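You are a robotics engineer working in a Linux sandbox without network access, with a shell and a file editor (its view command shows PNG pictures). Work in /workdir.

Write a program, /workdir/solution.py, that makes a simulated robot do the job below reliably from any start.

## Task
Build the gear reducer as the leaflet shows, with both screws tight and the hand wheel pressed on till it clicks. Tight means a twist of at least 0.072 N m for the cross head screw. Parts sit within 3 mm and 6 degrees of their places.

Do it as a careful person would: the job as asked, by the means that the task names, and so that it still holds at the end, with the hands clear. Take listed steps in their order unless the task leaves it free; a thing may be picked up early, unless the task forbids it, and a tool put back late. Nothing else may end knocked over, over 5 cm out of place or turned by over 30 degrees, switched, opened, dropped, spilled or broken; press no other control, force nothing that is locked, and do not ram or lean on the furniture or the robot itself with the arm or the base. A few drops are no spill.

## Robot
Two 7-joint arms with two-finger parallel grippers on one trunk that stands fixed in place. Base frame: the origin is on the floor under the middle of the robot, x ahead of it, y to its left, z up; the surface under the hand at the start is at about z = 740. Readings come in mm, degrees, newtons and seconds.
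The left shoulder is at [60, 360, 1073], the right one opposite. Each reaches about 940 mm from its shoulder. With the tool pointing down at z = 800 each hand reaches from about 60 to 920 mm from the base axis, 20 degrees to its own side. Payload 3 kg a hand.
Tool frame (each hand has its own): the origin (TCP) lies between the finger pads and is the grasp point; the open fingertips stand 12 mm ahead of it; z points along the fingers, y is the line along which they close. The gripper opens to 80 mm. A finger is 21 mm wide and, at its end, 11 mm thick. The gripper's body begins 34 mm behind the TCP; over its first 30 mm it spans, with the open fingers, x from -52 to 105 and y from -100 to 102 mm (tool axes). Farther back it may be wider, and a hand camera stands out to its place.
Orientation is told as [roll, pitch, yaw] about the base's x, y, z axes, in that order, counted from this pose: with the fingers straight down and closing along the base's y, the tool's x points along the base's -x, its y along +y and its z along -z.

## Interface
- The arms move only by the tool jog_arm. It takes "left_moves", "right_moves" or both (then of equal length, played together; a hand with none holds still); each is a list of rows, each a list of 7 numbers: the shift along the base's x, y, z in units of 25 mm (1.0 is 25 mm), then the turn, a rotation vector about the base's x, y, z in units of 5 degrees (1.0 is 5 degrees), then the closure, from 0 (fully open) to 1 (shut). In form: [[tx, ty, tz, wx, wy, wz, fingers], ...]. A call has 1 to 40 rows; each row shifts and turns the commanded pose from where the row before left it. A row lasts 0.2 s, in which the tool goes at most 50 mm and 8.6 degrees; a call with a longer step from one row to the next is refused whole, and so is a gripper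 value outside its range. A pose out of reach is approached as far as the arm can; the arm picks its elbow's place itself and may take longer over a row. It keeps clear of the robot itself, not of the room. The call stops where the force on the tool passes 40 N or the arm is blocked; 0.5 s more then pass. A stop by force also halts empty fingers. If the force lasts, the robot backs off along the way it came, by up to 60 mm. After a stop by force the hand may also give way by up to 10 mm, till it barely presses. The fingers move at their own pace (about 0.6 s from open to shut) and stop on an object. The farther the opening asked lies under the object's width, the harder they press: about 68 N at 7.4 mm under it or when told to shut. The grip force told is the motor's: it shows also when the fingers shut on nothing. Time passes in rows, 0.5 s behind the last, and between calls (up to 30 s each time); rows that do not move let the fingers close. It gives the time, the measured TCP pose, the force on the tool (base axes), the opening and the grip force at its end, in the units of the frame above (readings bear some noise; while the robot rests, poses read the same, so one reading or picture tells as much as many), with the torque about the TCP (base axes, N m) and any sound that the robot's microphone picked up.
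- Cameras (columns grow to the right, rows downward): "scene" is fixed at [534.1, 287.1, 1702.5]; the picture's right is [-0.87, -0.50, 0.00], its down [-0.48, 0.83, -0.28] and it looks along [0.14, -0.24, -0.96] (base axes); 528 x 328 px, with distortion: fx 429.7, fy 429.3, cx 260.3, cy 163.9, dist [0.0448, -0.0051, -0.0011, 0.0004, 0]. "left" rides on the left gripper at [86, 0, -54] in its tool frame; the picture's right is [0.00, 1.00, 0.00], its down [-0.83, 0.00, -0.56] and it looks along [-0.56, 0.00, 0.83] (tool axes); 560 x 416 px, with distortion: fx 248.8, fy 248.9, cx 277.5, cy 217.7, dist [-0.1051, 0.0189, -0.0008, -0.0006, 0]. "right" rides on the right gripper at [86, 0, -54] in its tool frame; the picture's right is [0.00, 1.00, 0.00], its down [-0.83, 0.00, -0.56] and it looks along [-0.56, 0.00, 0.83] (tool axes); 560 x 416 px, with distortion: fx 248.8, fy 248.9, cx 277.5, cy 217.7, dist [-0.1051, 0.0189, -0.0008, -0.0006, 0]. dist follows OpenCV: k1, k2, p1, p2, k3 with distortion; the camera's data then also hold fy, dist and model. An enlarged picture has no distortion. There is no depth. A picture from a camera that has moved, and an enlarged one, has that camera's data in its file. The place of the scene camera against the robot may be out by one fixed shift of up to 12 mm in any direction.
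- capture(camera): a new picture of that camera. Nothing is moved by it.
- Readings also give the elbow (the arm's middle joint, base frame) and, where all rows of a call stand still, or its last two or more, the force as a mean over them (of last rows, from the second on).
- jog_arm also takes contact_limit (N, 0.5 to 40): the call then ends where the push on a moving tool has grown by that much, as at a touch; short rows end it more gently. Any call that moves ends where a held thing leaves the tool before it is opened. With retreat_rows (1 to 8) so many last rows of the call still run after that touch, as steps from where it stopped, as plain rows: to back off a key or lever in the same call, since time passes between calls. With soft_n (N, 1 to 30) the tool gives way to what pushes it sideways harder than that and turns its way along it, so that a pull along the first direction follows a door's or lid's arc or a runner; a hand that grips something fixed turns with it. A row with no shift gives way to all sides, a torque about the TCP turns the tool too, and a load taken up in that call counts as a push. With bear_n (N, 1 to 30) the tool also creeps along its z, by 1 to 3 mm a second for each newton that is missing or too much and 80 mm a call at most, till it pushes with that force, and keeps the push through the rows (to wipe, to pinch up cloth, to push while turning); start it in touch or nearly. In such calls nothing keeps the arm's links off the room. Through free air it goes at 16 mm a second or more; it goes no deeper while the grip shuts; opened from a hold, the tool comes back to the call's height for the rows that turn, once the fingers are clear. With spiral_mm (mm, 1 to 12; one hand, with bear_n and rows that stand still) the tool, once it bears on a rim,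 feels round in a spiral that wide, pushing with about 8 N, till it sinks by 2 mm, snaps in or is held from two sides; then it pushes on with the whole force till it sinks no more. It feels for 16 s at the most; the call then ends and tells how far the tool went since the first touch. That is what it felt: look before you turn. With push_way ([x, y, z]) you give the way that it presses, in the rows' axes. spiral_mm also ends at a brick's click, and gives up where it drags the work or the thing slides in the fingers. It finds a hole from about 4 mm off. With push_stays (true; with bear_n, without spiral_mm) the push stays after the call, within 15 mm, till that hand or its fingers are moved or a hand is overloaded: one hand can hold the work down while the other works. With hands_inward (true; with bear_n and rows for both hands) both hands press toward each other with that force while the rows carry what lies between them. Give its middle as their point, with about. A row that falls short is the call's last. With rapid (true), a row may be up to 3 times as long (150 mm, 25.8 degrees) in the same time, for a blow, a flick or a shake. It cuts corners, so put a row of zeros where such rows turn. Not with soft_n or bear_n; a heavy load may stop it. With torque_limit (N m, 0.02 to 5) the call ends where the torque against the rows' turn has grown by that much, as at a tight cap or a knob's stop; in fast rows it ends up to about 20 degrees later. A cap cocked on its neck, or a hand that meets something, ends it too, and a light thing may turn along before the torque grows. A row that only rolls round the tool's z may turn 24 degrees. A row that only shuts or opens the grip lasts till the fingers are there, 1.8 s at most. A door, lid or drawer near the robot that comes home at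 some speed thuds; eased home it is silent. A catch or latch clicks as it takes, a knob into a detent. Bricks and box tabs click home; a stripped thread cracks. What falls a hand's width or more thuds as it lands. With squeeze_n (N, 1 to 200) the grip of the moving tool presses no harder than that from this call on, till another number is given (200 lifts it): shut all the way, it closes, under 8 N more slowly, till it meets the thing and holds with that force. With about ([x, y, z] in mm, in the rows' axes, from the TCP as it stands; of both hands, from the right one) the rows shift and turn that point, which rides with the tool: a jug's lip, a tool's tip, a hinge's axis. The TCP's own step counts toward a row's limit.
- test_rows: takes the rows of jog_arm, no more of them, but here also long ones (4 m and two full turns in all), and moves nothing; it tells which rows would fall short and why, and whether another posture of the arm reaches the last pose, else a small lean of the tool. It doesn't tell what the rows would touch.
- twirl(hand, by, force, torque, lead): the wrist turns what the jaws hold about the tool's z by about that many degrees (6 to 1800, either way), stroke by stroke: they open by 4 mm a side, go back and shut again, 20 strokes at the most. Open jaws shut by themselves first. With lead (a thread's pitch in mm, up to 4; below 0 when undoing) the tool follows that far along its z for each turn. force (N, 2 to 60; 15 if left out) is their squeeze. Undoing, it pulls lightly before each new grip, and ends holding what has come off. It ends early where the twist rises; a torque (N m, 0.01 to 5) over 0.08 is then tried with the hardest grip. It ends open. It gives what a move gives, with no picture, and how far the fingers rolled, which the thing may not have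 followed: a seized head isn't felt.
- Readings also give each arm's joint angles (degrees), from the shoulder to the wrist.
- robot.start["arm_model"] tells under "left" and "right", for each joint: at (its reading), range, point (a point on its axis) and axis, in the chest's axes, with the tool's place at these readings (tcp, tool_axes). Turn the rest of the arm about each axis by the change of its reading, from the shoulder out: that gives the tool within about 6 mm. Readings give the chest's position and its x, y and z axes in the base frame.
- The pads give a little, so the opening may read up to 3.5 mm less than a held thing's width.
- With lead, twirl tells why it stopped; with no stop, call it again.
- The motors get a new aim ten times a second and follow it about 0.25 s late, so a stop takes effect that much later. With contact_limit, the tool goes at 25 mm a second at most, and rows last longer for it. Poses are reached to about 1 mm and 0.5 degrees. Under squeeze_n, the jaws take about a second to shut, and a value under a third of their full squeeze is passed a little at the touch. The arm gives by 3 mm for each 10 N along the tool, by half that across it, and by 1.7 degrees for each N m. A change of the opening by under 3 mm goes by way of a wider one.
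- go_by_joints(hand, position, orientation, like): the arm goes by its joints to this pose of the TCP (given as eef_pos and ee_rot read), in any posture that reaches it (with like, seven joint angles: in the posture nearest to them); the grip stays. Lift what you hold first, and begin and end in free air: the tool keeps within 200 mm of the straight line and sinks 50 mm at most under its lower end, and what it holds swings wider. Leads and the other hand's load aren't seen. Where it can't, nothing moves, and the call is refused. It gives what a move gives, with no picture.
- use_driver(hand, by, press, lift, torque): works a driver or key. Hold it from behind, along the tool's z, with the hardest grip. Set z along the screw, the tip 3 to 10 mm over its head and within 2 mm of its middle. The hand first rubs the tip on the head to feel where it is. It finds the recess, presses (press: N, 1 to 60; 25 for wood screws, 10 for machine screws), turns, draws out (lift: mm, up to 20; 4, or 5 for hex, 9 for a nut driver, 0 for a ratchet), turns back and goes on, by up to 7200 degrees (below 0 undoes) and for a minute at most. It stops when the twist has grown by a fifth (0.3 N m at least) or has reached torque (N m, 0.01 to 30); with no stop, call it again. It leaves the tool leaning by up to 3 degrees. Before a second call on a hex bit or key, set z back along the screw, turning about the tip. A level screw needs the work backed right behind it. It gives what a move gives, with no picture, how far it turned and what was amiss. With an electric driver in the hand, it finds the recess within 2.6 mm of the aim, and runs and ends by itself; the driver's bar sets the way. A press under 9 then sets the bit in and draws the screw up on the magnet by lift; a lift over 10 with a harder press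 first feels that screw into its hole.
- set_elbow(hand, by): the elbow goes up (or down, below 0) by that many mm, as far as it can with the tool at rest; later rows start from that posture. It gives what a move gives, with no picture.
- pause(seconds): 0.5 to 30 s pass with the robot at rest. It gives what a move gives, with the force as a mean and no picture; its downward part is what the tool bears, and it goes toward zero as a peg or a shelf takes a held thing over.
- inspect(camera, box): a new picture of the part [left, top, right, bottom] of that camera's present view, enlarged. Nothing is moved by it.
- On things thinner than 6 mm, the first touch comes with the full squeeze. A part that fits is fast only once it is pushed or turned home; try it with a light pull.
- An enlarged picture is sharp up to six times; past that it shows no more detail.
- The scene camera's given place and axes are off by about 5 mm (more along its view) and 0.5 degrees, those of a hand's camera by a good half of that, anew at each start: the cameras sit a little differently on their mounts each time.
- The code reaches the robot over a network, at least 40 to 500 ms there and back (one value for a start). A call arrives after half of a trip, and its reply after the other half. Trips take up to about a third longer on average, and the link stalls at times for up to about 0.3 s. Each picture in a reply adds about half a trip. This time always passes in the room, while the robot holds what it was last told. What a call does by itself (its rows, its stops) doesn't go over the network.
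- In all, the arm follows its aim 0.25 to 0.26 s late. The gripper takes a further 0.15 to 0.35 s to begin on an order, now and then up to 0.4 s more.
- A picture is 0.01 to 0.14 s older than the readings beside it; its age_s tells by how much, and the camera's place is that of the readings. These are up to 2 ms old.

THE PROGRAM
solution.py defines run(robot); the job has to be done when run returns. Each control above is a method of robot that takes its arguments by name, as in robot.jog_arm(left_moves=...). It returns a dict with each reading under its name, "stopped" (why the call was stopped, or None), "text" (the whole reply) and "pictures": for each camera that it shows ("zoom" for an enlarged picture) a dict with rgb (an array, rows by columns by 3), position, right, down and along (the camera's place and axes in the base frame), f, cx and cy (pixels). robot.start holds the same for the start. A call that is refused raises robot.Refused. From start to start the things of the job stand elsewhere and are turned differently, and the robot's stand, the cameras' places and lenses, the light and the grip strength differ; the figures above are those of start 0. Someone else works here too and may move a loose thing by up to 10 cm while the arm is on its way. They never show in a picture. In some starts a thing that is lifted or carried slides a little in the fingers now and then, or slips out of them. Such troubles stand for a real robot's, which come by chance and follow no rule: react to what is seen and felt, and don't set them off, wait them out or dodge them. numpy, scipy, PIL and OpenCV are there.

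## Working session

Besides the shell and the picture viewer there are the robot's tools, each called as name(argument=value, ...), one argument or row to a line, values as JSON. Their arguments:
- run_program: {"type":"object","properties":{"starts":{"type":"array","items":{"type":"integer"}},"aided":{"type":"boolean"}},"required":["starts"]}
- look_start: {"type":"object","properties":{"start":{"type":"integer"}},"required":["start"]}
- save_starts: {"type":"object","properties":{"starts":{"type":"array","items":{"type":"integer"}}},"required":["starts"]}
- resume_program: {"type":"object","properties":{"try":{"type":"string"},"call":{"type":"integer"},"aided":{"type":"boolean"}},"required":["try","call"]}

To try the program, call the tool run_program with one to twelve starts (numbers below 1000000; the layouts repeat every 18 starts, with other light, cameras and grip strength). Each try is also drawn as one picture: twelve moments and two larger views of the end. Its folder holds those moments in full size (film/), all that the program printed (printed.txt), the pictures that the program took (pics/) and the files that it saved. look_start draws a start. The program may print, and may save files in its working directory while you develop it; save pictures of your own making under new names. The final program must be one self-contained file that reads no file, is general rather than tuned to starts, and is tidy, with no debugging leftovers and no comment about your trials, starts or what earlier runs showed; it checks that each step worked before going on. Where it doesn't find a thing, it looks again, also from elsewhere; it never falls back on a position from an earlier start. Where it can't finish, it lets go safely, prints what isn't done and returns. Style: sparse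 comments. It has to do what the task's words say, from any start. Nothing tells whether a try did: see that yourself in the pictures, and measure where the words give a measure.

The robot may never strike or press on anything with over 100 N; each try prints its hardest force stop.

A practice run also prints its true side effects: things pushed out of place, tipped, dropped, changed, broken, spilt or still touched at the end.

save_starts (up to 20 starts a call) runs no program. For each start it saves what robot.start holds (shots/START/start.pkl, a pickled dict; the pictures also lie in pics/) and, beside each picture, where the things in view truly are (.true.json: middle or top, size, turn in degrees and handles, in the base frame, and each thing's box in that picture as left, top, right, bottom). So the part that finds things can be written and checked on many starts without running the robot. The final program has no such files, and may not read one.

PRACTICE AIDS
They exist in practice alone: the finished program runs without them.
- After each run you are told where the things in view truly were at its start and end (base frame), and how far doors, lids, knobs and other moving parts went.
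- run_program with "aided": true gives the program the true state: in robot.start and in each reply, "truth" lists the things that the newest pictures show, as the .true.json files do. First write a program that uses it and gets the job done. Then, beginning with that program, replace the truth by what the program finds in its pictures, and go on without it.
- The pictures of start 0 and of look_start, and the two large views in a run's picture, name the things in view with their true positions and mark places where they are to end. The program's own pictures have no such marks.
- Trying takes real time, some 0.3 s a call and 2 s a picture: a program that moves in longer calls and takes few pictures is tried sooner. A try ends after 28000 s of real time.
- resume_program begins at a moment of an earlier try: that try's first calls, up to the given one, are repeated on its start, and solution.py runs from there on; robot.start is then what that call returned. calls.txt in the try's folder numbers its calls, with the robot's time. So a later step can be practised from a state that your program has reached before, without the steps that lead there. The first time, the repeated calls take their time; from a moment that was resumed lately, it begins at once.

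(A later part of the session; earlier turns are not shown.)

```bash
cd /workdir && cat src/f_job.py
```

```text
# ---------------------------------------------------------------- the job

PROOF_TORQUE = 0.16
STROKE = 240
SCREW_OPENING = 19


class Job:
    def __init__(self, robot):
        self.robot = robot
        self.cell = Cell(robot)
        self.eyes = Eyes(self.cell)
        self.base = self.cell.base

    def steps(self):
        """The leaflet's steps, as (name, action, its arguments)."""
        *parts, wheel = kit = self.cell.kit
        one, other = self.cell.every(SCREW)
        return [("finding the parts", self.prepare),
                *[(f"making room for the {part.kind.name}", self.make_room, part) for part in kit
                  if part.kind not in (BUSH, SCREW, *SHAFTS)],
                *[(f"fitting the {part.kind.name}", self.build_in, part) for part in parts],
                ("starting the first screw", self.start_screw, one),
                ("tightening the second screw", self.tighten, other),
                ("tightening the first screw", self.tighten, one),
                ("pressing on the hand wheel", self.build_in, wheel)]

    def persist(self, action, *arguments):
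        """Repeats an action after each mishap, from the state in which that left things, while there is hope."""
        mishaps = []
        while True:
            try:
                return action(*arguments)
            except (Trouble, self.robot.Refused) as trouble:
                mishaps.append(str(trouble))
                self.take_losses()
                if len(mishaps) == 14 or mishaps[-5:].count(str(trouble)) == 5:
                    raise
                print(f"Trying again: {trouble}.")

    def take_losses(self):
        """Notes where a part has slipped out, and opens the fingers there: they may have shut on something else."""
        for arm in self.cell.arms:
            if arm.part is not None and not arm.loaded:
                arm.part.last_seen = arm.pose @ inv(arm.hold)
                self.let_go(arm, None)

    def prepare(self):
        for arm in self.cell.arms:
            if not arm.calibrate():
                arm.go(frame([600, 300 * arm.side, 1000], tool_turn(0, 10)))
                arm.calibrate()
        self.eyes.survey(list(self.cell.parts), least=3)

    def make_room(self, part):
        """Shifts the part now if the gear train, once it stands, would bar the hand from it."""
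        self.eyes.find(part)
        if self.cell.holding(part) or (not part.handy and self.cell.plan(part, foresee=True)[0] > 25):
            self.shift(part)

    def build_in(self, part):
        self.eyes.find(part)
        if part.known and self.fell_home(part):
            return
        arm = self.cell.holding(part) or self.fetch(part)
        self.let_go(arm, self.insert(arm), self.base)
        lift = self.eyes.lift_of(arm, part, part.seat.entry)
        show_truth(self.cell, "reducer base", *[n for n, k in NAMES.items() if k is part.kind], last=part)
        if lift is None or lift > 2.5:
            part.forget()
            raise Trouble(f"the {part.kind.name} is not seen in its place")
        if part.kind in SHAFTS:
            self.eyes.gauge(arm, part, range(-30, 30, 3))

    def fell_home(self, part):
        """Whether a part that was lost has turned up in its seat; it then stays there."""
        local = inv(self.base.pose) @ part.pose
        off = local[:3, 3] - part.seat.place
        if norm(off[:2]) > 3 or off[2] > 2.5 or lean_of(local) > 8 or (part.kind is BRIDGE and abs(yaw_of(local)) > 6):
            return False
        part.local, part.host = frame(part.seat.place, yaw_of(local)), self.base
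        return True

    # ------------------------------------------------------------ taking up and setting down

    def fetch(self, part):
        """Takes the part up; till a hold suits both ends of its way, it is set down handier and more upright."""
        for _ in range(6):
            upright = lean_of(part.pose) < 2
            limit = np.inf if part.kind.rests[0] or (upright and part.handy) else 25
            if (upright or part.kind not in GEARS) and self.cell.plan(part)[0] < limit:
                return self.pick(part)
            self.shift(part)
            self.eyes.find(part)
        raise Trouble(f"no hold brings the {part.kind.name} to its place")

    def shift(self, part):
        def effort(arm):
            cost, _, hold, grip = self.cell.plan(part, True, [arm])
            landings = [] if hold is None else self.cell.landings(arm, part, hold, grip, part.middle)
            return cost + landings[0][0] if landings else np.inf

        if self.cell.holding(part):
            return self.set_down(self.cell.holding(part))
        cost, arm = min(((effort(arm), arm) for arm in self.cell.arms), key=first)
        if cost < np.inf:
            return self.set_down(self.pick(part, True, [arm]))
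        self.draw_out(part)

    def draw_out(self, part):
        """Gets a part that no hold fits out of its corner."""
        arm, tool, opening, shift = self.cell.way_out(part)
        note("draw out", part.kind.name, arm.name, tool[:3, 3], tool_heading(tool), tool_lean(tool), opening, shift)
        part.failures.append(tool)
        arm.closure = 1 - opening / 80
        self.cell.travel(arm, raised(tool, 45))
        before = part.middle
        self.eyes.locate(arm, part)
        tool = shifted(tool, (part.middle - before) * [1, 1, 0])
        arm.go(raised(tool, 12), pace=15)
        part.pose = shifted(part.pose, shift)
        part.forget()
        try:
            if arm.touch(12 if opening else 18, 3, 3) and arm.pose[2, 3] > tool[2, 3] + 4:
                raise Trouble(f"the hand met something on its way to the {part.kind.name}")
            if opening:
                arm.shut(20)
                self.cell.fly(arm, shifted(tool, shift + 6 * UP))
                arm.touch(9, 3, 3)
                arm.open_to(opening)
            else:
                arm.follow(arm.line(arm.pose, shifted(arm.pose, shift * [1, 1, 0]), 4), bear_n=3, push_way=[0, 0, -1])
            note("drawn", arm.pose[:3, 3], arm.opening, arm.reading("force"))
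        finally:
            arm.move(raised(arm.pose, 6), raised(arm.pose, 40), pace=15)

    def pick(self, part, rough=False, arms=None):
        cell, kind = self.cell, part.kind
        for closely in (False, True):
            _, arm, hold, grip = cell.plan(part, rough, arms)
            if arm is None:
                raise Trouble(f"no hold fits the {kind.name} as it lies")
            arms, tool = [arm], part.pose @ hold
            # The hold counts as failed till the fingers have the part.
            part.failures.append(tool)
            arm.closure = 1 - (grip.width + 10) / 80
            cell.travel(arm, raised(tool, 45))
            if not closely:
                part.failures.pop()
                self.eyes.locate(arm, part)
        note("pick", kind.name, arm.name, tool_heading(tool), tool_lean(tool), arm.spare_reach(tool), carry(inv(hold), grip.point), grip.point[2], lean_of(part.pose))
        arm.go(raised(tool, 16), pace=20)
        gap = lowest(tool, hand_boxes(grip.width + 10)) - TABLE
        if arm.touch(16 + (gap + 1.5) * (gap < 1.5), 5, 3):
            arm.move(raised(arm.pose, 0.6))
        if arm.pose[2, 3] > tool[2, 3] + 3.5:
            arm.move(raised(arm.pose, 30), pace=10)
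            raise Trouble(f"the hand met something on its way to the {kind.name}")
        arm.shut(200)
        note("gripped", arm.opening, arm.reading("force"), arm.pose[2, 3] - tool[2, 3])
        part.forget()
        if not -4.5 < arm.opening - grip.width < 3:
            arm.open_to(max(arm.opening, grip.width) + 8)
            arm.move(raised(arm.pose, 30), pace=10)
            raise Trouble(f"the fingers missed the {kind.name}")
        part.failures.pop()
        arm.part, arm.hold, arm.grip, arm.tries = part, hold, grip, 0
        arm.go(raised(arm.pose, 22), pace=10)
        return arm

    def set_down(self, arm):
        cell, part = self.cell, arm.part

        def outlook(landing):
            cost, pose = landing[0], settled(part.kind, landing[1], 25)
            ahead = cell.plan(part, pose=pose, foresee=True)[0]
            return cost + (ahead if ahead < 40 else min(ahead, 40 + min(cell.plan(part, True, pose=pose)[0], 200)))

        self.eyes.in_hand(arm)
        landings = cell.landings(arm, part, arm.hold, arm.grip, arm.pose[:3, 3])
        if not landings:
            raise Trouble(f"there is no room to set the {part.kind.name} down")
        cost, goal = min(landings[:4], key=outlook)
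        note("set down", cost, goal[:3, 3], lean_of(goal))
        part.failures.append(goal @ arm.hold)
        cell.travel(arm, raised(goal @ arm.hold, 8))
        part.failures.pop()
        self.lower(arm)

    def lower(self, arm):
        """Lets the held part down where it is, till something bears it."""
        part = arm.part
        for _ in range(8):
            if arm.bear(3) > 1.5:
                break
        self.let_go(arm, arm.pose @ inv(arm.hold))
        if lean_of(part.pose) < 10 and part.kind.rests[0] == 0:
            part.pose = frame([*part.middle[:2], TABLE], yaw_of(part.pose))
        else:
            part.forget()
        part.handy = True

    def let_go(self, arm, local, host=None):
        part = arm.part
        arm.open_to(arm.grip.width + 6)
        part.local, part.host, arm.part = local, host, None
        arm.move(raised(arm.pose, 6), raised(arm.pose, 45), pace=15)

    # ------------------------------------------------------------ putting in

    def insert(self, arm):
        """Brings the held part home; gives its pose on the base."""
        cell, eyes, base, part = self.cell, self.eyes, self.base, arm.part
        kind, seat = part.kind, part.seat
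        choices = [seat.local @ frame(turn=turn) for turn in seat.turns]
        goals = [raised(base.pose @ local, seat.drop + 2) for local in choices]
        costs = cell.awkwardness(arm, part, arm.hold, arm.grip, goals)
        arm.tries += 1
        if costs.min() == np.inf or arm.tries > 3:
            self.set_down(arm)
            raise Trouble(f"the {kind.name} can't be brought home with this hold")
        local = choices[np.argmin(costs)]
        part.failures.append(base.pose @ local @ arm.hold)
        # From straight over the base, the bridge would hide it.
        hovers = [raised(base.pose @ frame([0, aside, 0]) @ local @ arm.hold, seat.entry + 10)
                  for aside in ((50, -50) if kind is BRIDGE else [0])]
        cell.travel(arm, max(hovers, key=arm.spare_reach))
        if not eyes.in_hand(arm):
            raise Trouble(f"the {kind.name} does not sit in the fingers as it should")
        eyes.sight(arm, seat.place + min(seat.entry, 20) * UP * (kind is not BRIDGE), size=max(100, 0.9 * kind.size))
        if seat.mesh:
            eyes.gauge(arm, seat.mesh[0], np.arange(-6, 6.1, 1.5))
        goal = base.pose @ local @ arm.hold
        if kind is BRIDGE:
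            arm.go(raised(goal, seat.entry + 10), pace=15)
        arm.go(raised(goal, seat.entry + 1.5), pace=4)
        if seat.mesh and self.sink(arm, goal, seat.entry, 16):
            arm.move(arm.pose @ inv(arm.hold) @ frame(turn=self.mesh_swing(local, *seat.mesh)) @ arm.hold, pace=4)
        if kind is WHEEL:
            home = self.click(arm, goal)
        else:
            home = self.sink(arm, raised(goal, seat.drop), seat.entry - seat.drop)
        arm.bear(1.5, 5)
        if home and kind is not WHEEL:
            eyes.in_hand(arm, 0.7)
        landed = inv(base.pose) @ arm.pose @ inv(arm.hold)
        note("landed", difference(landed, local))
        if not home or (kind is not WHEEL and (landed[2, 3] > local[2, 3] + seat.drop + 4.5 or lean_of(landed) > 15)):
            arm.move(raised(arm.pose, 8), pace=4)
            raise Trouble(f"the {kind.name} did not go home")
        return frame(seat.place, yaw_of(local if kind is BRIDGE else landed))

    @staticmethod
    def mesh_swing(local, mate, mate_teeth, own_teeth):
        """How far a gear has to turn so that its teeth stand over the gaps of its mate."""
        way = np.degrees(np.arctan2(*(local - mate.local)[1::-1, 3]))
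        shares = [(heading - yaw_of(pose)) * count / 360 - phase for heading, pose, (count, phase)
                  in ((way, mate.local, mate_teeth), (way + 180, local, own_teeth))]
        return wrap(sum(shares) - 0.5, 1) * 360 / own_teeth[0]

    def sink(self, arm, goal, rim, stop=0.0):
        """Lets the part slide down under a light push, past the rim to its seat or to that height over it."""
        def short():
            return arm.pose[2, 3] - goal[2, 3] - stop

        def glide():
            if stop:
                arm.move(raised(arm.pose, -short()), pace=4, contact_limit=6, soft_n=1)
            return stop and short() < 2

        if glide():
            return True
        for push, wiggle in ((5, 0), (6, 70), (10, 70)):
            for _ in range(6):
                rows = 8 if stop else 8 + int(max(0, short()) / 3)
                felt = arm.bear(push, rows, wiggle / max(arm.part.kind.radius, 14))
                note("bear", push, difference(arm.pose, goal), arm.reading("force"))
                if felt > 0.6 * push or (stop and short() < 10):
                    break
            if push == 5 and short() + stop > rim - max(3.5, rim / 5):
                arm.bear(8, spiral=3)
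                note("spiral", difference(arm.pose, goal), arm.reading("force"))
                continue
            if short() < 2.2 or (felt < 0.6 * push and glide()):
                break
        return short() < 3.2

    def click(self, arm, goal):
        """Presses the hand wheel on till it is heard to snap."""
        arm.heard = ""
        if self.sink(arm, raised(goal, 5), arm.part.seat.entry - 5):
            for push in (12, 20, 30):
                if "snap" in arm.heard or "click" in arm.heard:
                    break
                arm.bear(push)
                note("press", push, arm.heard, difference(arm.pose, goal), arm.reading("force"))
        return "snap" in arm.heard or "click" in arm.heard

    # ------------------------------------------------------------ the screws

    def start_screw(self, screw):
        """Turns a screw part of the way in, so that it holds the bridge but does not clamp it yet."""
        if self.turn_screw(screw, 4)[1] > 2.4:
            raise Trouble("the screw does not take its thread")

    def tighten(self, screw):
        tight, lift = self.turn_screw(screw, 13)
        if not tight or lift > 1.4:
            raise Trouble("the screw is not tight")

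    def turn_screw(self, screw, strokes):
        """Turns a screw with the fingers; tells whether it took the torque, and how high it still stands."""
        cell, base = self.cell, self.base
        if screw.host is not base:
            self.build_in(screw)
        self.eyes.find(screw)
        screw.local = frame(screw.seat.place - 3 * UP)
        arm = cell.handier(screw.middle)
        heading = arm.bearing(screw.pose) - 45 * arm.side + STROKE / 2
        arm.closure = 1 - SCREW_OPENING / 80
        cell.travel(arm, frame(screw.middle + 46 * UP, tool_turn(heading)))
        self.eyes.sight(arm, carry(screw.local, 12 * UP), [screw])
        arm.go(frame(screw.middle + 24 * UP, tool_turn(heading)), pace=10)
        firm, proofs = False, 0
        try:
            for count in range(1, strokes + 1):
                arm.swivel(wrap(heading - tool_heading(arm.pose) - STROKE / 2) + STROKE / 2, 8.4)
                stopped = self.stroke(arm, firm)
                proofs = proofs + 1 if stopped and firm else 0
                if proofs == 2:
                    break
                firm = stopped or count >= 8
        finally:
            arm.open_to(SCREW_OPENING)
            arm.move(raised(arm.pose, 6), raised(arm.pose, 30), pace=15)
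            lift = self.eyes.lift_of(arm, screw, 6)
            show_truth(self.cell, "reducer base", "cross head screw", last=screw)
            if lift is None:
                screw.forget()
                raise Trouble("the screw is not seen in its place")
        return proofs == 2, lift

    @staticmethod
    def stroke(arm, firm):
        """Turns the screw far with a light hold, or a little with a firm one; tells whether the twist stopped it."""
        rise, squeeze, angle, step, torque = (0.9, 60, 60, 3, PROOF_TORQUE) if firm else (1.8, 35, STROKE, 8, 0.13)
        # The fingertips feel for the bridge and rise off it, lest their rubbing pass for a tight screw.
        if not arm.touch(14, 3, 2):
            raise Trouble("the fingers do not find the bridge")
        arm.move(raised(arm.pose, rise))
        arm.shut(squeeze)
        if not 5 < arm.opening < 11 or norm(arm.reading("force")) > 15:
            raise Trouble("the fingers have no proper hold of the screw")
        if not firm:
            arm.move(raised(arm.pose, -0.5))
        heading, before = tool_heading(arm.pose), arm.reading("force")  # dev
        arm.swivel(-angle, step, torque_limit=torque)
        note("stroke", "firm" if firm else "long", arm.opening, wrap(heading - tool_heading(arm.pose) - 120) + 120, arm.reading("torque"), arm.reading("force"), before)
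        stopped = "torque" in (arm.reply["stopped"] or "")
        arm.open_to(SCREW_OPENING)
        arm.move(raised(arm.pose, 5))
        return stopped

    def finish(self):
        """Sets down whatever is held, and takes both hands away from the work."""
        for arm in self.cell.arms:
            for action in (self.set_down, self.lower, self.cell.park):
                try:
                    if arm.loaded or action == self.cell.park:
                        action(arm)
                except (Trouble, self.robot.Refused) as trouble:
                    print(f"While clearing away: {trouble}.")
                    self.take_losses()


def run(robot):
    job = Job(robot)
    steps = job.steps()
    try:
        while steps:
            note("=====", steps[0][0])
            job.persist(*steps[0][1:])
            steps.pop(0)
        print("The reducer is built.")
    except (Trouble, robot.Refused) as trouble:
        print(f"Stopped, since {trouble}. Not done: {', '.join(step[0] for step in steps)}.")
    finally:
        job.finish()
```

```bash
cd /workdir && cat src/c_arm.py && cat dev.py
```

```text
class Trouble(Exception):
    """A step did not go as it should."""


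def tool_turn(yaw, pitch=0.0, roll=0.0):
    return Rotation.from_euler("xyz", [roll, pitch, yaw], degrees=True).as_matrix() @ DOWNWARD


def tool_heading(pose):
    return np.degrees(np.arctan2(-pose[..., 1, 0] - pose[..., 0, 1], pose[..., 1, 1] - pose[..., 0, 0]))


def tool_lean(pose):
    """The rotation vector that follows a tool's heading."""
    lean = np.array([pose[1, 2], -pose[0, 2], 0])
    return unit(lean) * np.degrees(np.arctan2(norm(lean), -pose[2, 2]))


def wrist_clear(pose):
    return pose[..., 2, 3] - WRIST * pose[..., 2, 2] > TABLE + 112


class Arm:
    def __init__(self, robot, name):
        self.robot, self.name, self.side = robot, name, 1 if name == "left" else -1
        self.shoulder = np.array([60.0, 360.0 * self.side, 1073.0])
        self.reply = robot.start
        self.lens = robot.start["pictures"][name]
        self.pose, self.samples = self.measured(), 1
        self.closure = 0.0
        self.mount = MOUNT
        self.heard = ""
        self.part = self.hold = self.grip = None
        self.tries = 0

    def reading(self, what):
        return np.array(self.reply[f"{self.name}_{what}"], float)

    def measured(self):
        roll, pitch, yaw = self.reading("ee_rot")
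        return frame(self.reading("eef_pos"), tool_turn(yaw, pitch, roll))

    @property
    def opening(self):
        return float(self.reading("opening"))

    @property
    def loaded(self):
        return self.part is not None and self.opening > min(0.6 * self.grip.width, 13)

    def bearing(self, pose):
        return np.degrees(np.arctan2(pose[..., 1, 3] - self.shoulder[1], pose[..., 0, 3] - self.shoulder[0]))

    def twist(self, pose):
        """About what the last joint would read at that pose."""
        return wrap(self.side * (tool_heading(pose) - self.bearing(pose)) + 45) - 45

    def wrist(self, pose):
        """Where the forearm ends: behind the hand, and off its axis toward the shoulder."""
        axis = pose[..., :3, 2]
        behind = pose[..., :3, 3] - WRIST * axis
        return behind + 88 * unit(np.cross(np.cross(axis, self.shoulder - behind), axis))

    def spare_reach(self, pose):
        return 719 - np.linalg.norm(self.wrist(pose) - self.shoulder, axis=-1)

    def strain(self, pose, tall=None):
        """How awkward poses are for the arm, with a tree of tall things' points to keep its forearm from;
        without end for those that it can't take."""
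        spare, wound, wrist = self.spare_reach(pose), np.abs(self.twist(pose) + 47), self.wrist(pose)
        room = wrist[..., 2] - TABLE + 15
        for along in (0, 60, 120) if tall else ():
            forearm = wrist + along * unit(self.shoulder - wrist)
            room = np.minimum(room, tall.query(forearm, distance_upper_bound=125)[0])
        possible = (np.minimum(spare, self.spare_reach(raised(pose, 70))) > 3) & (wound < 147) & (room > 95)
        cost = np.maximum(0, 20 - spare) / 5 + np.maximum(0, wound - 100) / 30 + np.maximum(0, 120 - room) / 2
        return np.where(possible & wrist_clear(pose), cost, np.inf)

    def take_reply(self, reply, goal=None):
        """Readings are noisy, so the told pose is kept and drawn slowly toward them while they agree."""
        self.reply = reply
        self.heard += str(reply.get("heard") or "")
        measured = self.measured()
        if goal is not None and not reply["stopped"]:
            off = difference(measured, goal)
            load = norm(self.reading("force"))
            if norm(off[:3]) < 4 + 2.5 / self.samples + 0.35 * load and norm(off[3:]) < 1.5 + 0.1 * load:
                if load < 2 and norm(difference(goal, self.pose)) > 3:
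                    self.samples = min(self.samples + 1, 8)
                    goal = nudged(goal, off / self.samples)
                self.pose = goal
                return True
        self.pose, self.samples = measured, 1
        return False

    def follow(self, poses, **options):
        """Runs through the poses, one a row; tells whether the last was reached."""
        for i in range(0, len(poses), 40):
            chain = [self.pose, *poses[i:i + 40]]
            rows = [[*map(float, difference(b, a) / [25, 25, 25, 5, 5, 5]), float(self.closure)]
                    for a, b in zip(chain, chain[1:])]
            if not self.take_reply(self.robot.jog_arm(**{f"{self.name}_moves": rows}, **options), chain[-1]):
                return False
        return True

    def line(self, start, goal, pace=35.0, ease=True):
        """Poses along a straight line; the wrist turns the way that its range allows."""
        yaw_a, lean_a, lean_b = tool_heading(start), tool_lean(start), tool_lean(goal)
        swing = self.side * (self.twist(goal) - self.twist(start)) + self.bearing(goal) - self.bearing(start)
        shift = goal[:3, 3] - start[:3, 3]
        rows = max(norm(shift) / pace, (abs(swing) + norm(lean_b - lean_a)) / min(7.5, pace / 2))
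        speed = np.ones(max(1, int(np.ceil(rows))))
        if ease and rows > 0.6:
            speed = np.r_[0.4, speed, 0.4]
        return [frame(start[:3, 3] + s * shift, rot(lean_a + s * (lean_b - lean_a)) @ tool_turn(yaw_a + s * swing))
                for s in np.cumsum(speed) / speed.sum()]

    def move(self, *goals, pace=35.0, **options):
        poses = [self.pose]
        for goal in goals:
            poses += self.line(poses[-1], goal, pace, ease="contact_limit" not in options)
        return self.follow(poses[1:], **options)

    def go(self, *goals, pace=35.0):
        """A move through free air."""
        before = [self.pose, *goals][-2]
        arrived = self.move(*goals, pace=pace)
        if not (arrived or self.reply["stopped"]) and norm(difference(self.pose, goals[-1])) < 15:
            arrived = self.move(goals[-1], pace=pace)
        if self.part is not None and not self.loaded:
            raise Trouble(f"the {self.part.kind.name} slipped out of the fingers")
        if norm(self.reading("force")) > 4.5 and norm(self.rest()) > 4.5:
            self.follow(self.line(self.pose, before, 8)[:4])
            raise Trouble(f"the {self.name} hand met something")
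        if not arrived:
            raise Trouble(f"the {self.name} hand did not get where it was sent")

    def rest(self, rows=3):
        self.follow([self.pose] * rows)
        return self.reading("force")

    def touch(self, depth, force, pace):
        """Goes straight down by that much at the most; tells whether something was met."""
        goal = raised(self.pose, -depth)
        if self.move(goal, pace=pace, contact_limit=force):
            return False
        self.pose = raised(goal, self.pose[2, 3] - goal[2, 3])
        return True

    def bear(self, force, rows=8, wiggle=0.0, spiral=0):
        """Presses straight down with that force and gives way to the sides; the held part may be wiggled."""
        part = self.pose @ inv(self.hold)
        turns = wiggle * np.sin(np.arange(1, rows + 1) * 4 * np.pi / rows)
        self.follow([part @ frame(turn=turn) @ self.hold for turn in turns], bear_n=force, push_way=[0, 0, -1],
                    **{"spiral_mm": spiral} if spiral else {"soft_n": 1})
        self.take_reply(self.reply)
        if not self.loaded:
            raise Trouble(f"the {self.part.kind.name} slipped out of the fingers")
        return self.reading("force")[2]

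    def open_to(self, width):
        self.closure = float(np.clip(1 - width / 80, 0, 1))
        for _ in range(3):
            self.follow([self.pose] * 3)
            if self.opening > width - 2:
                break

    def shut(self, force):
        self.closure = 1.0
        self.follow([self.pose] * 6, squeeze_n=force)

    def swivel(self, angle, step, **options):
        """Turns the hand about the upright through its TCP."""
        turns = np.linspace(0, angle, int(abs(angle) / step) + 2)[1:]
        return self.follow([nudged(self.pose, np.array([0, 0, 0, 0, 0, turn])) for turn in turns], **options)

    def look(self, point=None, size=None, pose=None):
        """A picture of this hand's camera; enlarged so that size mm round the point fill it."""
        camera = (self.pose if pose is None else pose) @ self.mount
        if point is None:
            return View(self.robot.capture(camera=self.name)["pictures"][self.name], camera)
        lens = self.lens
        x, y, depth = carry(inv(camera), point)
        squared = (x * x + y * y) / depth ** 2
        scale = lens["f"] / depth * (1 + lens["dist"][0] * squared + lens["dist"][1] * squared ** 2)
        full = np.array(lens["rgb"].shape[1::-1])
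        half = np.clip(size * scale / full[1], 1 / 6.5, 1) * full / 2
        middle = np.clip([lens["cx"] + scale * x, lens["cy"] + scale * y], half, full - half)
        box = [int(v) for v in np.rint(np.r_[middle - half, middle + half])]
        return View(self.robot.inspect(camera=self.name, box=box)["pictures"]["zoom"], camera)

    def calibrate(self):
        """Finds how the camera sits on the hand from a picture of the fingers."""
        self.open_to(48)
        self.rest(6)
        view, edges = self.look([0, 0, -8], 75, np.eye(4)), finger_edges(48)
        guesses = [frame(self.mount[:3, 2] * depth) for depth in range(-18, 19, 3)]
        found = fit([view], edges, search(view, edges, guesses, 8, level=False)[0][1], [5, 5, 5, 0.2, 0.2, 0.2])
        note("calibrate", self.name, found.support, difference(found.pose, np.eye(4)), view=view, items=[(edges, found.pose)])
        if found.support > 0.75:
            self.mount = inv(found.pose) @ self.mount
        return found.support > 0.75


# ---- dev hooks
import pickle, time, os
np.set_printoptions(precision=2, suppress=True, linewidth=200)
NOTES = []
def log(*a):
    with open("log.txt", "a") as f: f.write(" ".join(map(str, a)) + "\n")
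_print = print
def print(*a):
    _print(f"[{CLOCK[0]:.0f}s]", *a); log("!!!!!", *a)
CLOCK = [0.0]
def note(*args, view=None, items=(), scene=()):
    txt = " ".join(f"{a:.2f}" if isinstance(a, (float, np.floating)) else str(a) for a in args)
    tag = ""
    if args[0] == "pick": LAST[0] = args[1]
    if view is not None:
        tag = f"n{len(NOTES):03d}"
        NOTES.append(dict(txt=txt, rgb=view.rgb, f=view.f, centre=view.centre, pose=view.pose, poses=[p for _, p in items]))
        im = view.rgb.copy()
        for shape, pose in items:
            p, _ = outline(view, shape, pose, scene)
            for u, v in view.project(carry(pose, p)):
                cv2.circle(im, (int(round(u * 16)), int(round(v * 16))), 9, (255, 0, 255), -1, cv2.LINE_AA, 4)
        cv2.putText(im, txt[:60], (3, 405), 0, 0.45, (255, 255, 0), 1)
        cv2.imwrite(f"{tag}.jpg", im[:, :, ::-1])
    log(f"[{CLOCK[0]:.0f}s #{CALLS[0]}] {tag} {txt}")
EXAMS = []; STRAY = [None]; TABLECOL = {}; OVERS = []
_ov_init = Overview.__init__
def _ov(self, arm):
    _ov_init(self, arm); self.arm = dict(tool=arm.pose, opening=arm.opening)
    if hasattr(arm, "name"): TABLECOL[arm.name] = np.median(self.view.tone[self.bare & self.valid], 0)
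Overview.__init__ = _ov
def keep_examine(cell, kind, views, point, top, found, scene, hunches):
    found = Fit(found[0][1], found[0][0], 0) if found else None
    tr = [t for t in TRUTH.get("now", []) if NAMES.get(t["name"]) is kind and norm(np.subtract(t["centre"], point)[:2]) < 70]
    EXAMS.append(dict(kind=kind.name, views=[dict(rgb=v.rgb, f=v.f, centre=v.centre, pose=v.pose) for v in views], point=point, top=top,
                      scene=[(p.kind.name, p.pose) for p in cell.parts if p.known and any(p.kind.shape is s and np.allclose(p.pose, q) for s, q in scene)],
                      found=found and found.pose, truth=tr, note=len(NOTES), hunches=hunches, stray=STRAY[0], table=TABLECOL.get(max(cell.arms, key=lambda a: a.pose[0, 3]).name)))
    for v in views:
        note("examine", len(EXAMS) - 1, kind.name, *([found.support, carry(found.pose, kind.middle), lean_of(found.pose)] if found else ["-", point]), view=v,
             items=[(kind.shape, found.pose)] if found else [], scene=scene)
    log("      truth", [(t["centre"], t["yaw"], t["tilt"]) for t in tr])
JOB = []; DROPS = {}; RNG = [None]
_job_init = Job.__init__
def _init(self, robot):
    _job_init(self, robot); JOB.append(self)
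Job.__init__ = _init
def inject(f, k):
    """opens the fingers in mid carry"""
    if not JOB or not DROPS or set(k) - {"left_moves", "right_moves"}: return None
    key = next(iter(k)); arm = JOB[0].cell.arms[key[0] == "r"]; rows = k[key]
    if arm.part is None or rows[0][6] != 1.0: return None
    i = JOB[0].cell.kit.index(arm.part)
    if i not in DROPS: return None
    moving = [n for n, r in enumerate(rows) if norm(r[:6]) > 0.01]
    if DROPS[i] >= len(moving):
        DROPS[i] -= len(moving); return None
    n = moving[DROPS.pop(i)]
    wide = 1 - (arm.grip.width + 5) / 80
    if n: f(**{key: rows[:n]})
    f(**{key: [[*(np.array(r[:6]) * 0.5).tolist(), wide] for r in rows[n:n + 2]]})
    r = f(**{key: [[0, 0, 0.3, 0, 0, 0, wide]] * 2 + [[0, 0, 0, 0, 0, 0, 1.0]] * 5})
    r["stopped"] = "injected: the held thing left the tool"
    return r
CALLS = [0]; LAST = [None]; SEEN = set()
TRUTH = {}
class Spy:
    def __init__(self, robot):
        self._r = robot; self.start = robot.start; self.Refused = robot.Refused
    def __getattr__(self, name):
        f = getattr(self._r, name)
        def call(**k):
            r = (inject(f, k) if name == 'jog_arm' else None) or f(**k); CALLS[0] += 1
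            CLOCK[0] = r.get("time", CLOCK[0])
            if "truth" in r: TRUTH["now"] = r["truth"]
            if name not in ("inspect", "capture"):
                extra = [l for l in r["text"].split("\n") if not ("so far" in l and (l in SEEN or SEEN.add(l))) and not l.startswith(("time", "left_", "right_", "chest", "left joints", "right joints"))]
                if extra: log(f"   <{name} #{CALLS[0]}>", " | ".join(extra)[:400])
                if r.get("stopped"):
                    h = "left" if "left_moves" in k or k.get("hand") == "left" else "right"
                    log("      at", r[h + "_eef_pos"], r[h + "_ee_rot"], "F", r[h + "_force"], "T", r[h + "_torque"], r[h + "_opening"])
                    if "left the tool" in r["stopped"]:
                        _print(f"[{CLOCK[0]:.0f}s] SLIP", LAST[0], r[h + "_eef_pos"])
            return r
        return call
def truth(name):
    return [(t["centre"], t["yaw"], t["tilt"]) for t in TRUTH.get("now", []) if t["name"] == name]
def dump():
    pickle.dump(NOTES, open("notes.pkl", "wb")); pickle.dump(EXAMS, open("exams.pkl", "wb")); pickle.dump(OVERS, open("overs.pkl", "wb"))
NAMES = {"reducer base": BASE, "flanged bush": BUSH, "input shaft": INPUT_SHAFT, "short shaft": SHORT_SHAFT, "pinion gear": PINION,
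         "double gear": DOUBLE_GEAR, "gear spacer": SPACER, "output gear": OUTPUT_GEAR, "bearing bridge": BRIDGE, "hand wheel": WHEEL}
NAMES["cross head screw"] = SCREW
def show_truth(cell, *names, last=None):
    for t in TRUTH.get("now", []):
        if t["name"] in names and (t["name"] == "reducer base" or norm(np.subtract(t["centre"], last.middle)[:2]) < 15):
            log("      truth", t["name"], t["centre"], "foot/top", t["foot_top_z"], "yaw", t["yaw"], "tilt", t["tilt"])
_run = run
def run(robot):
    try:
        _run(Spy(robot))
    finally:
        dump()
```

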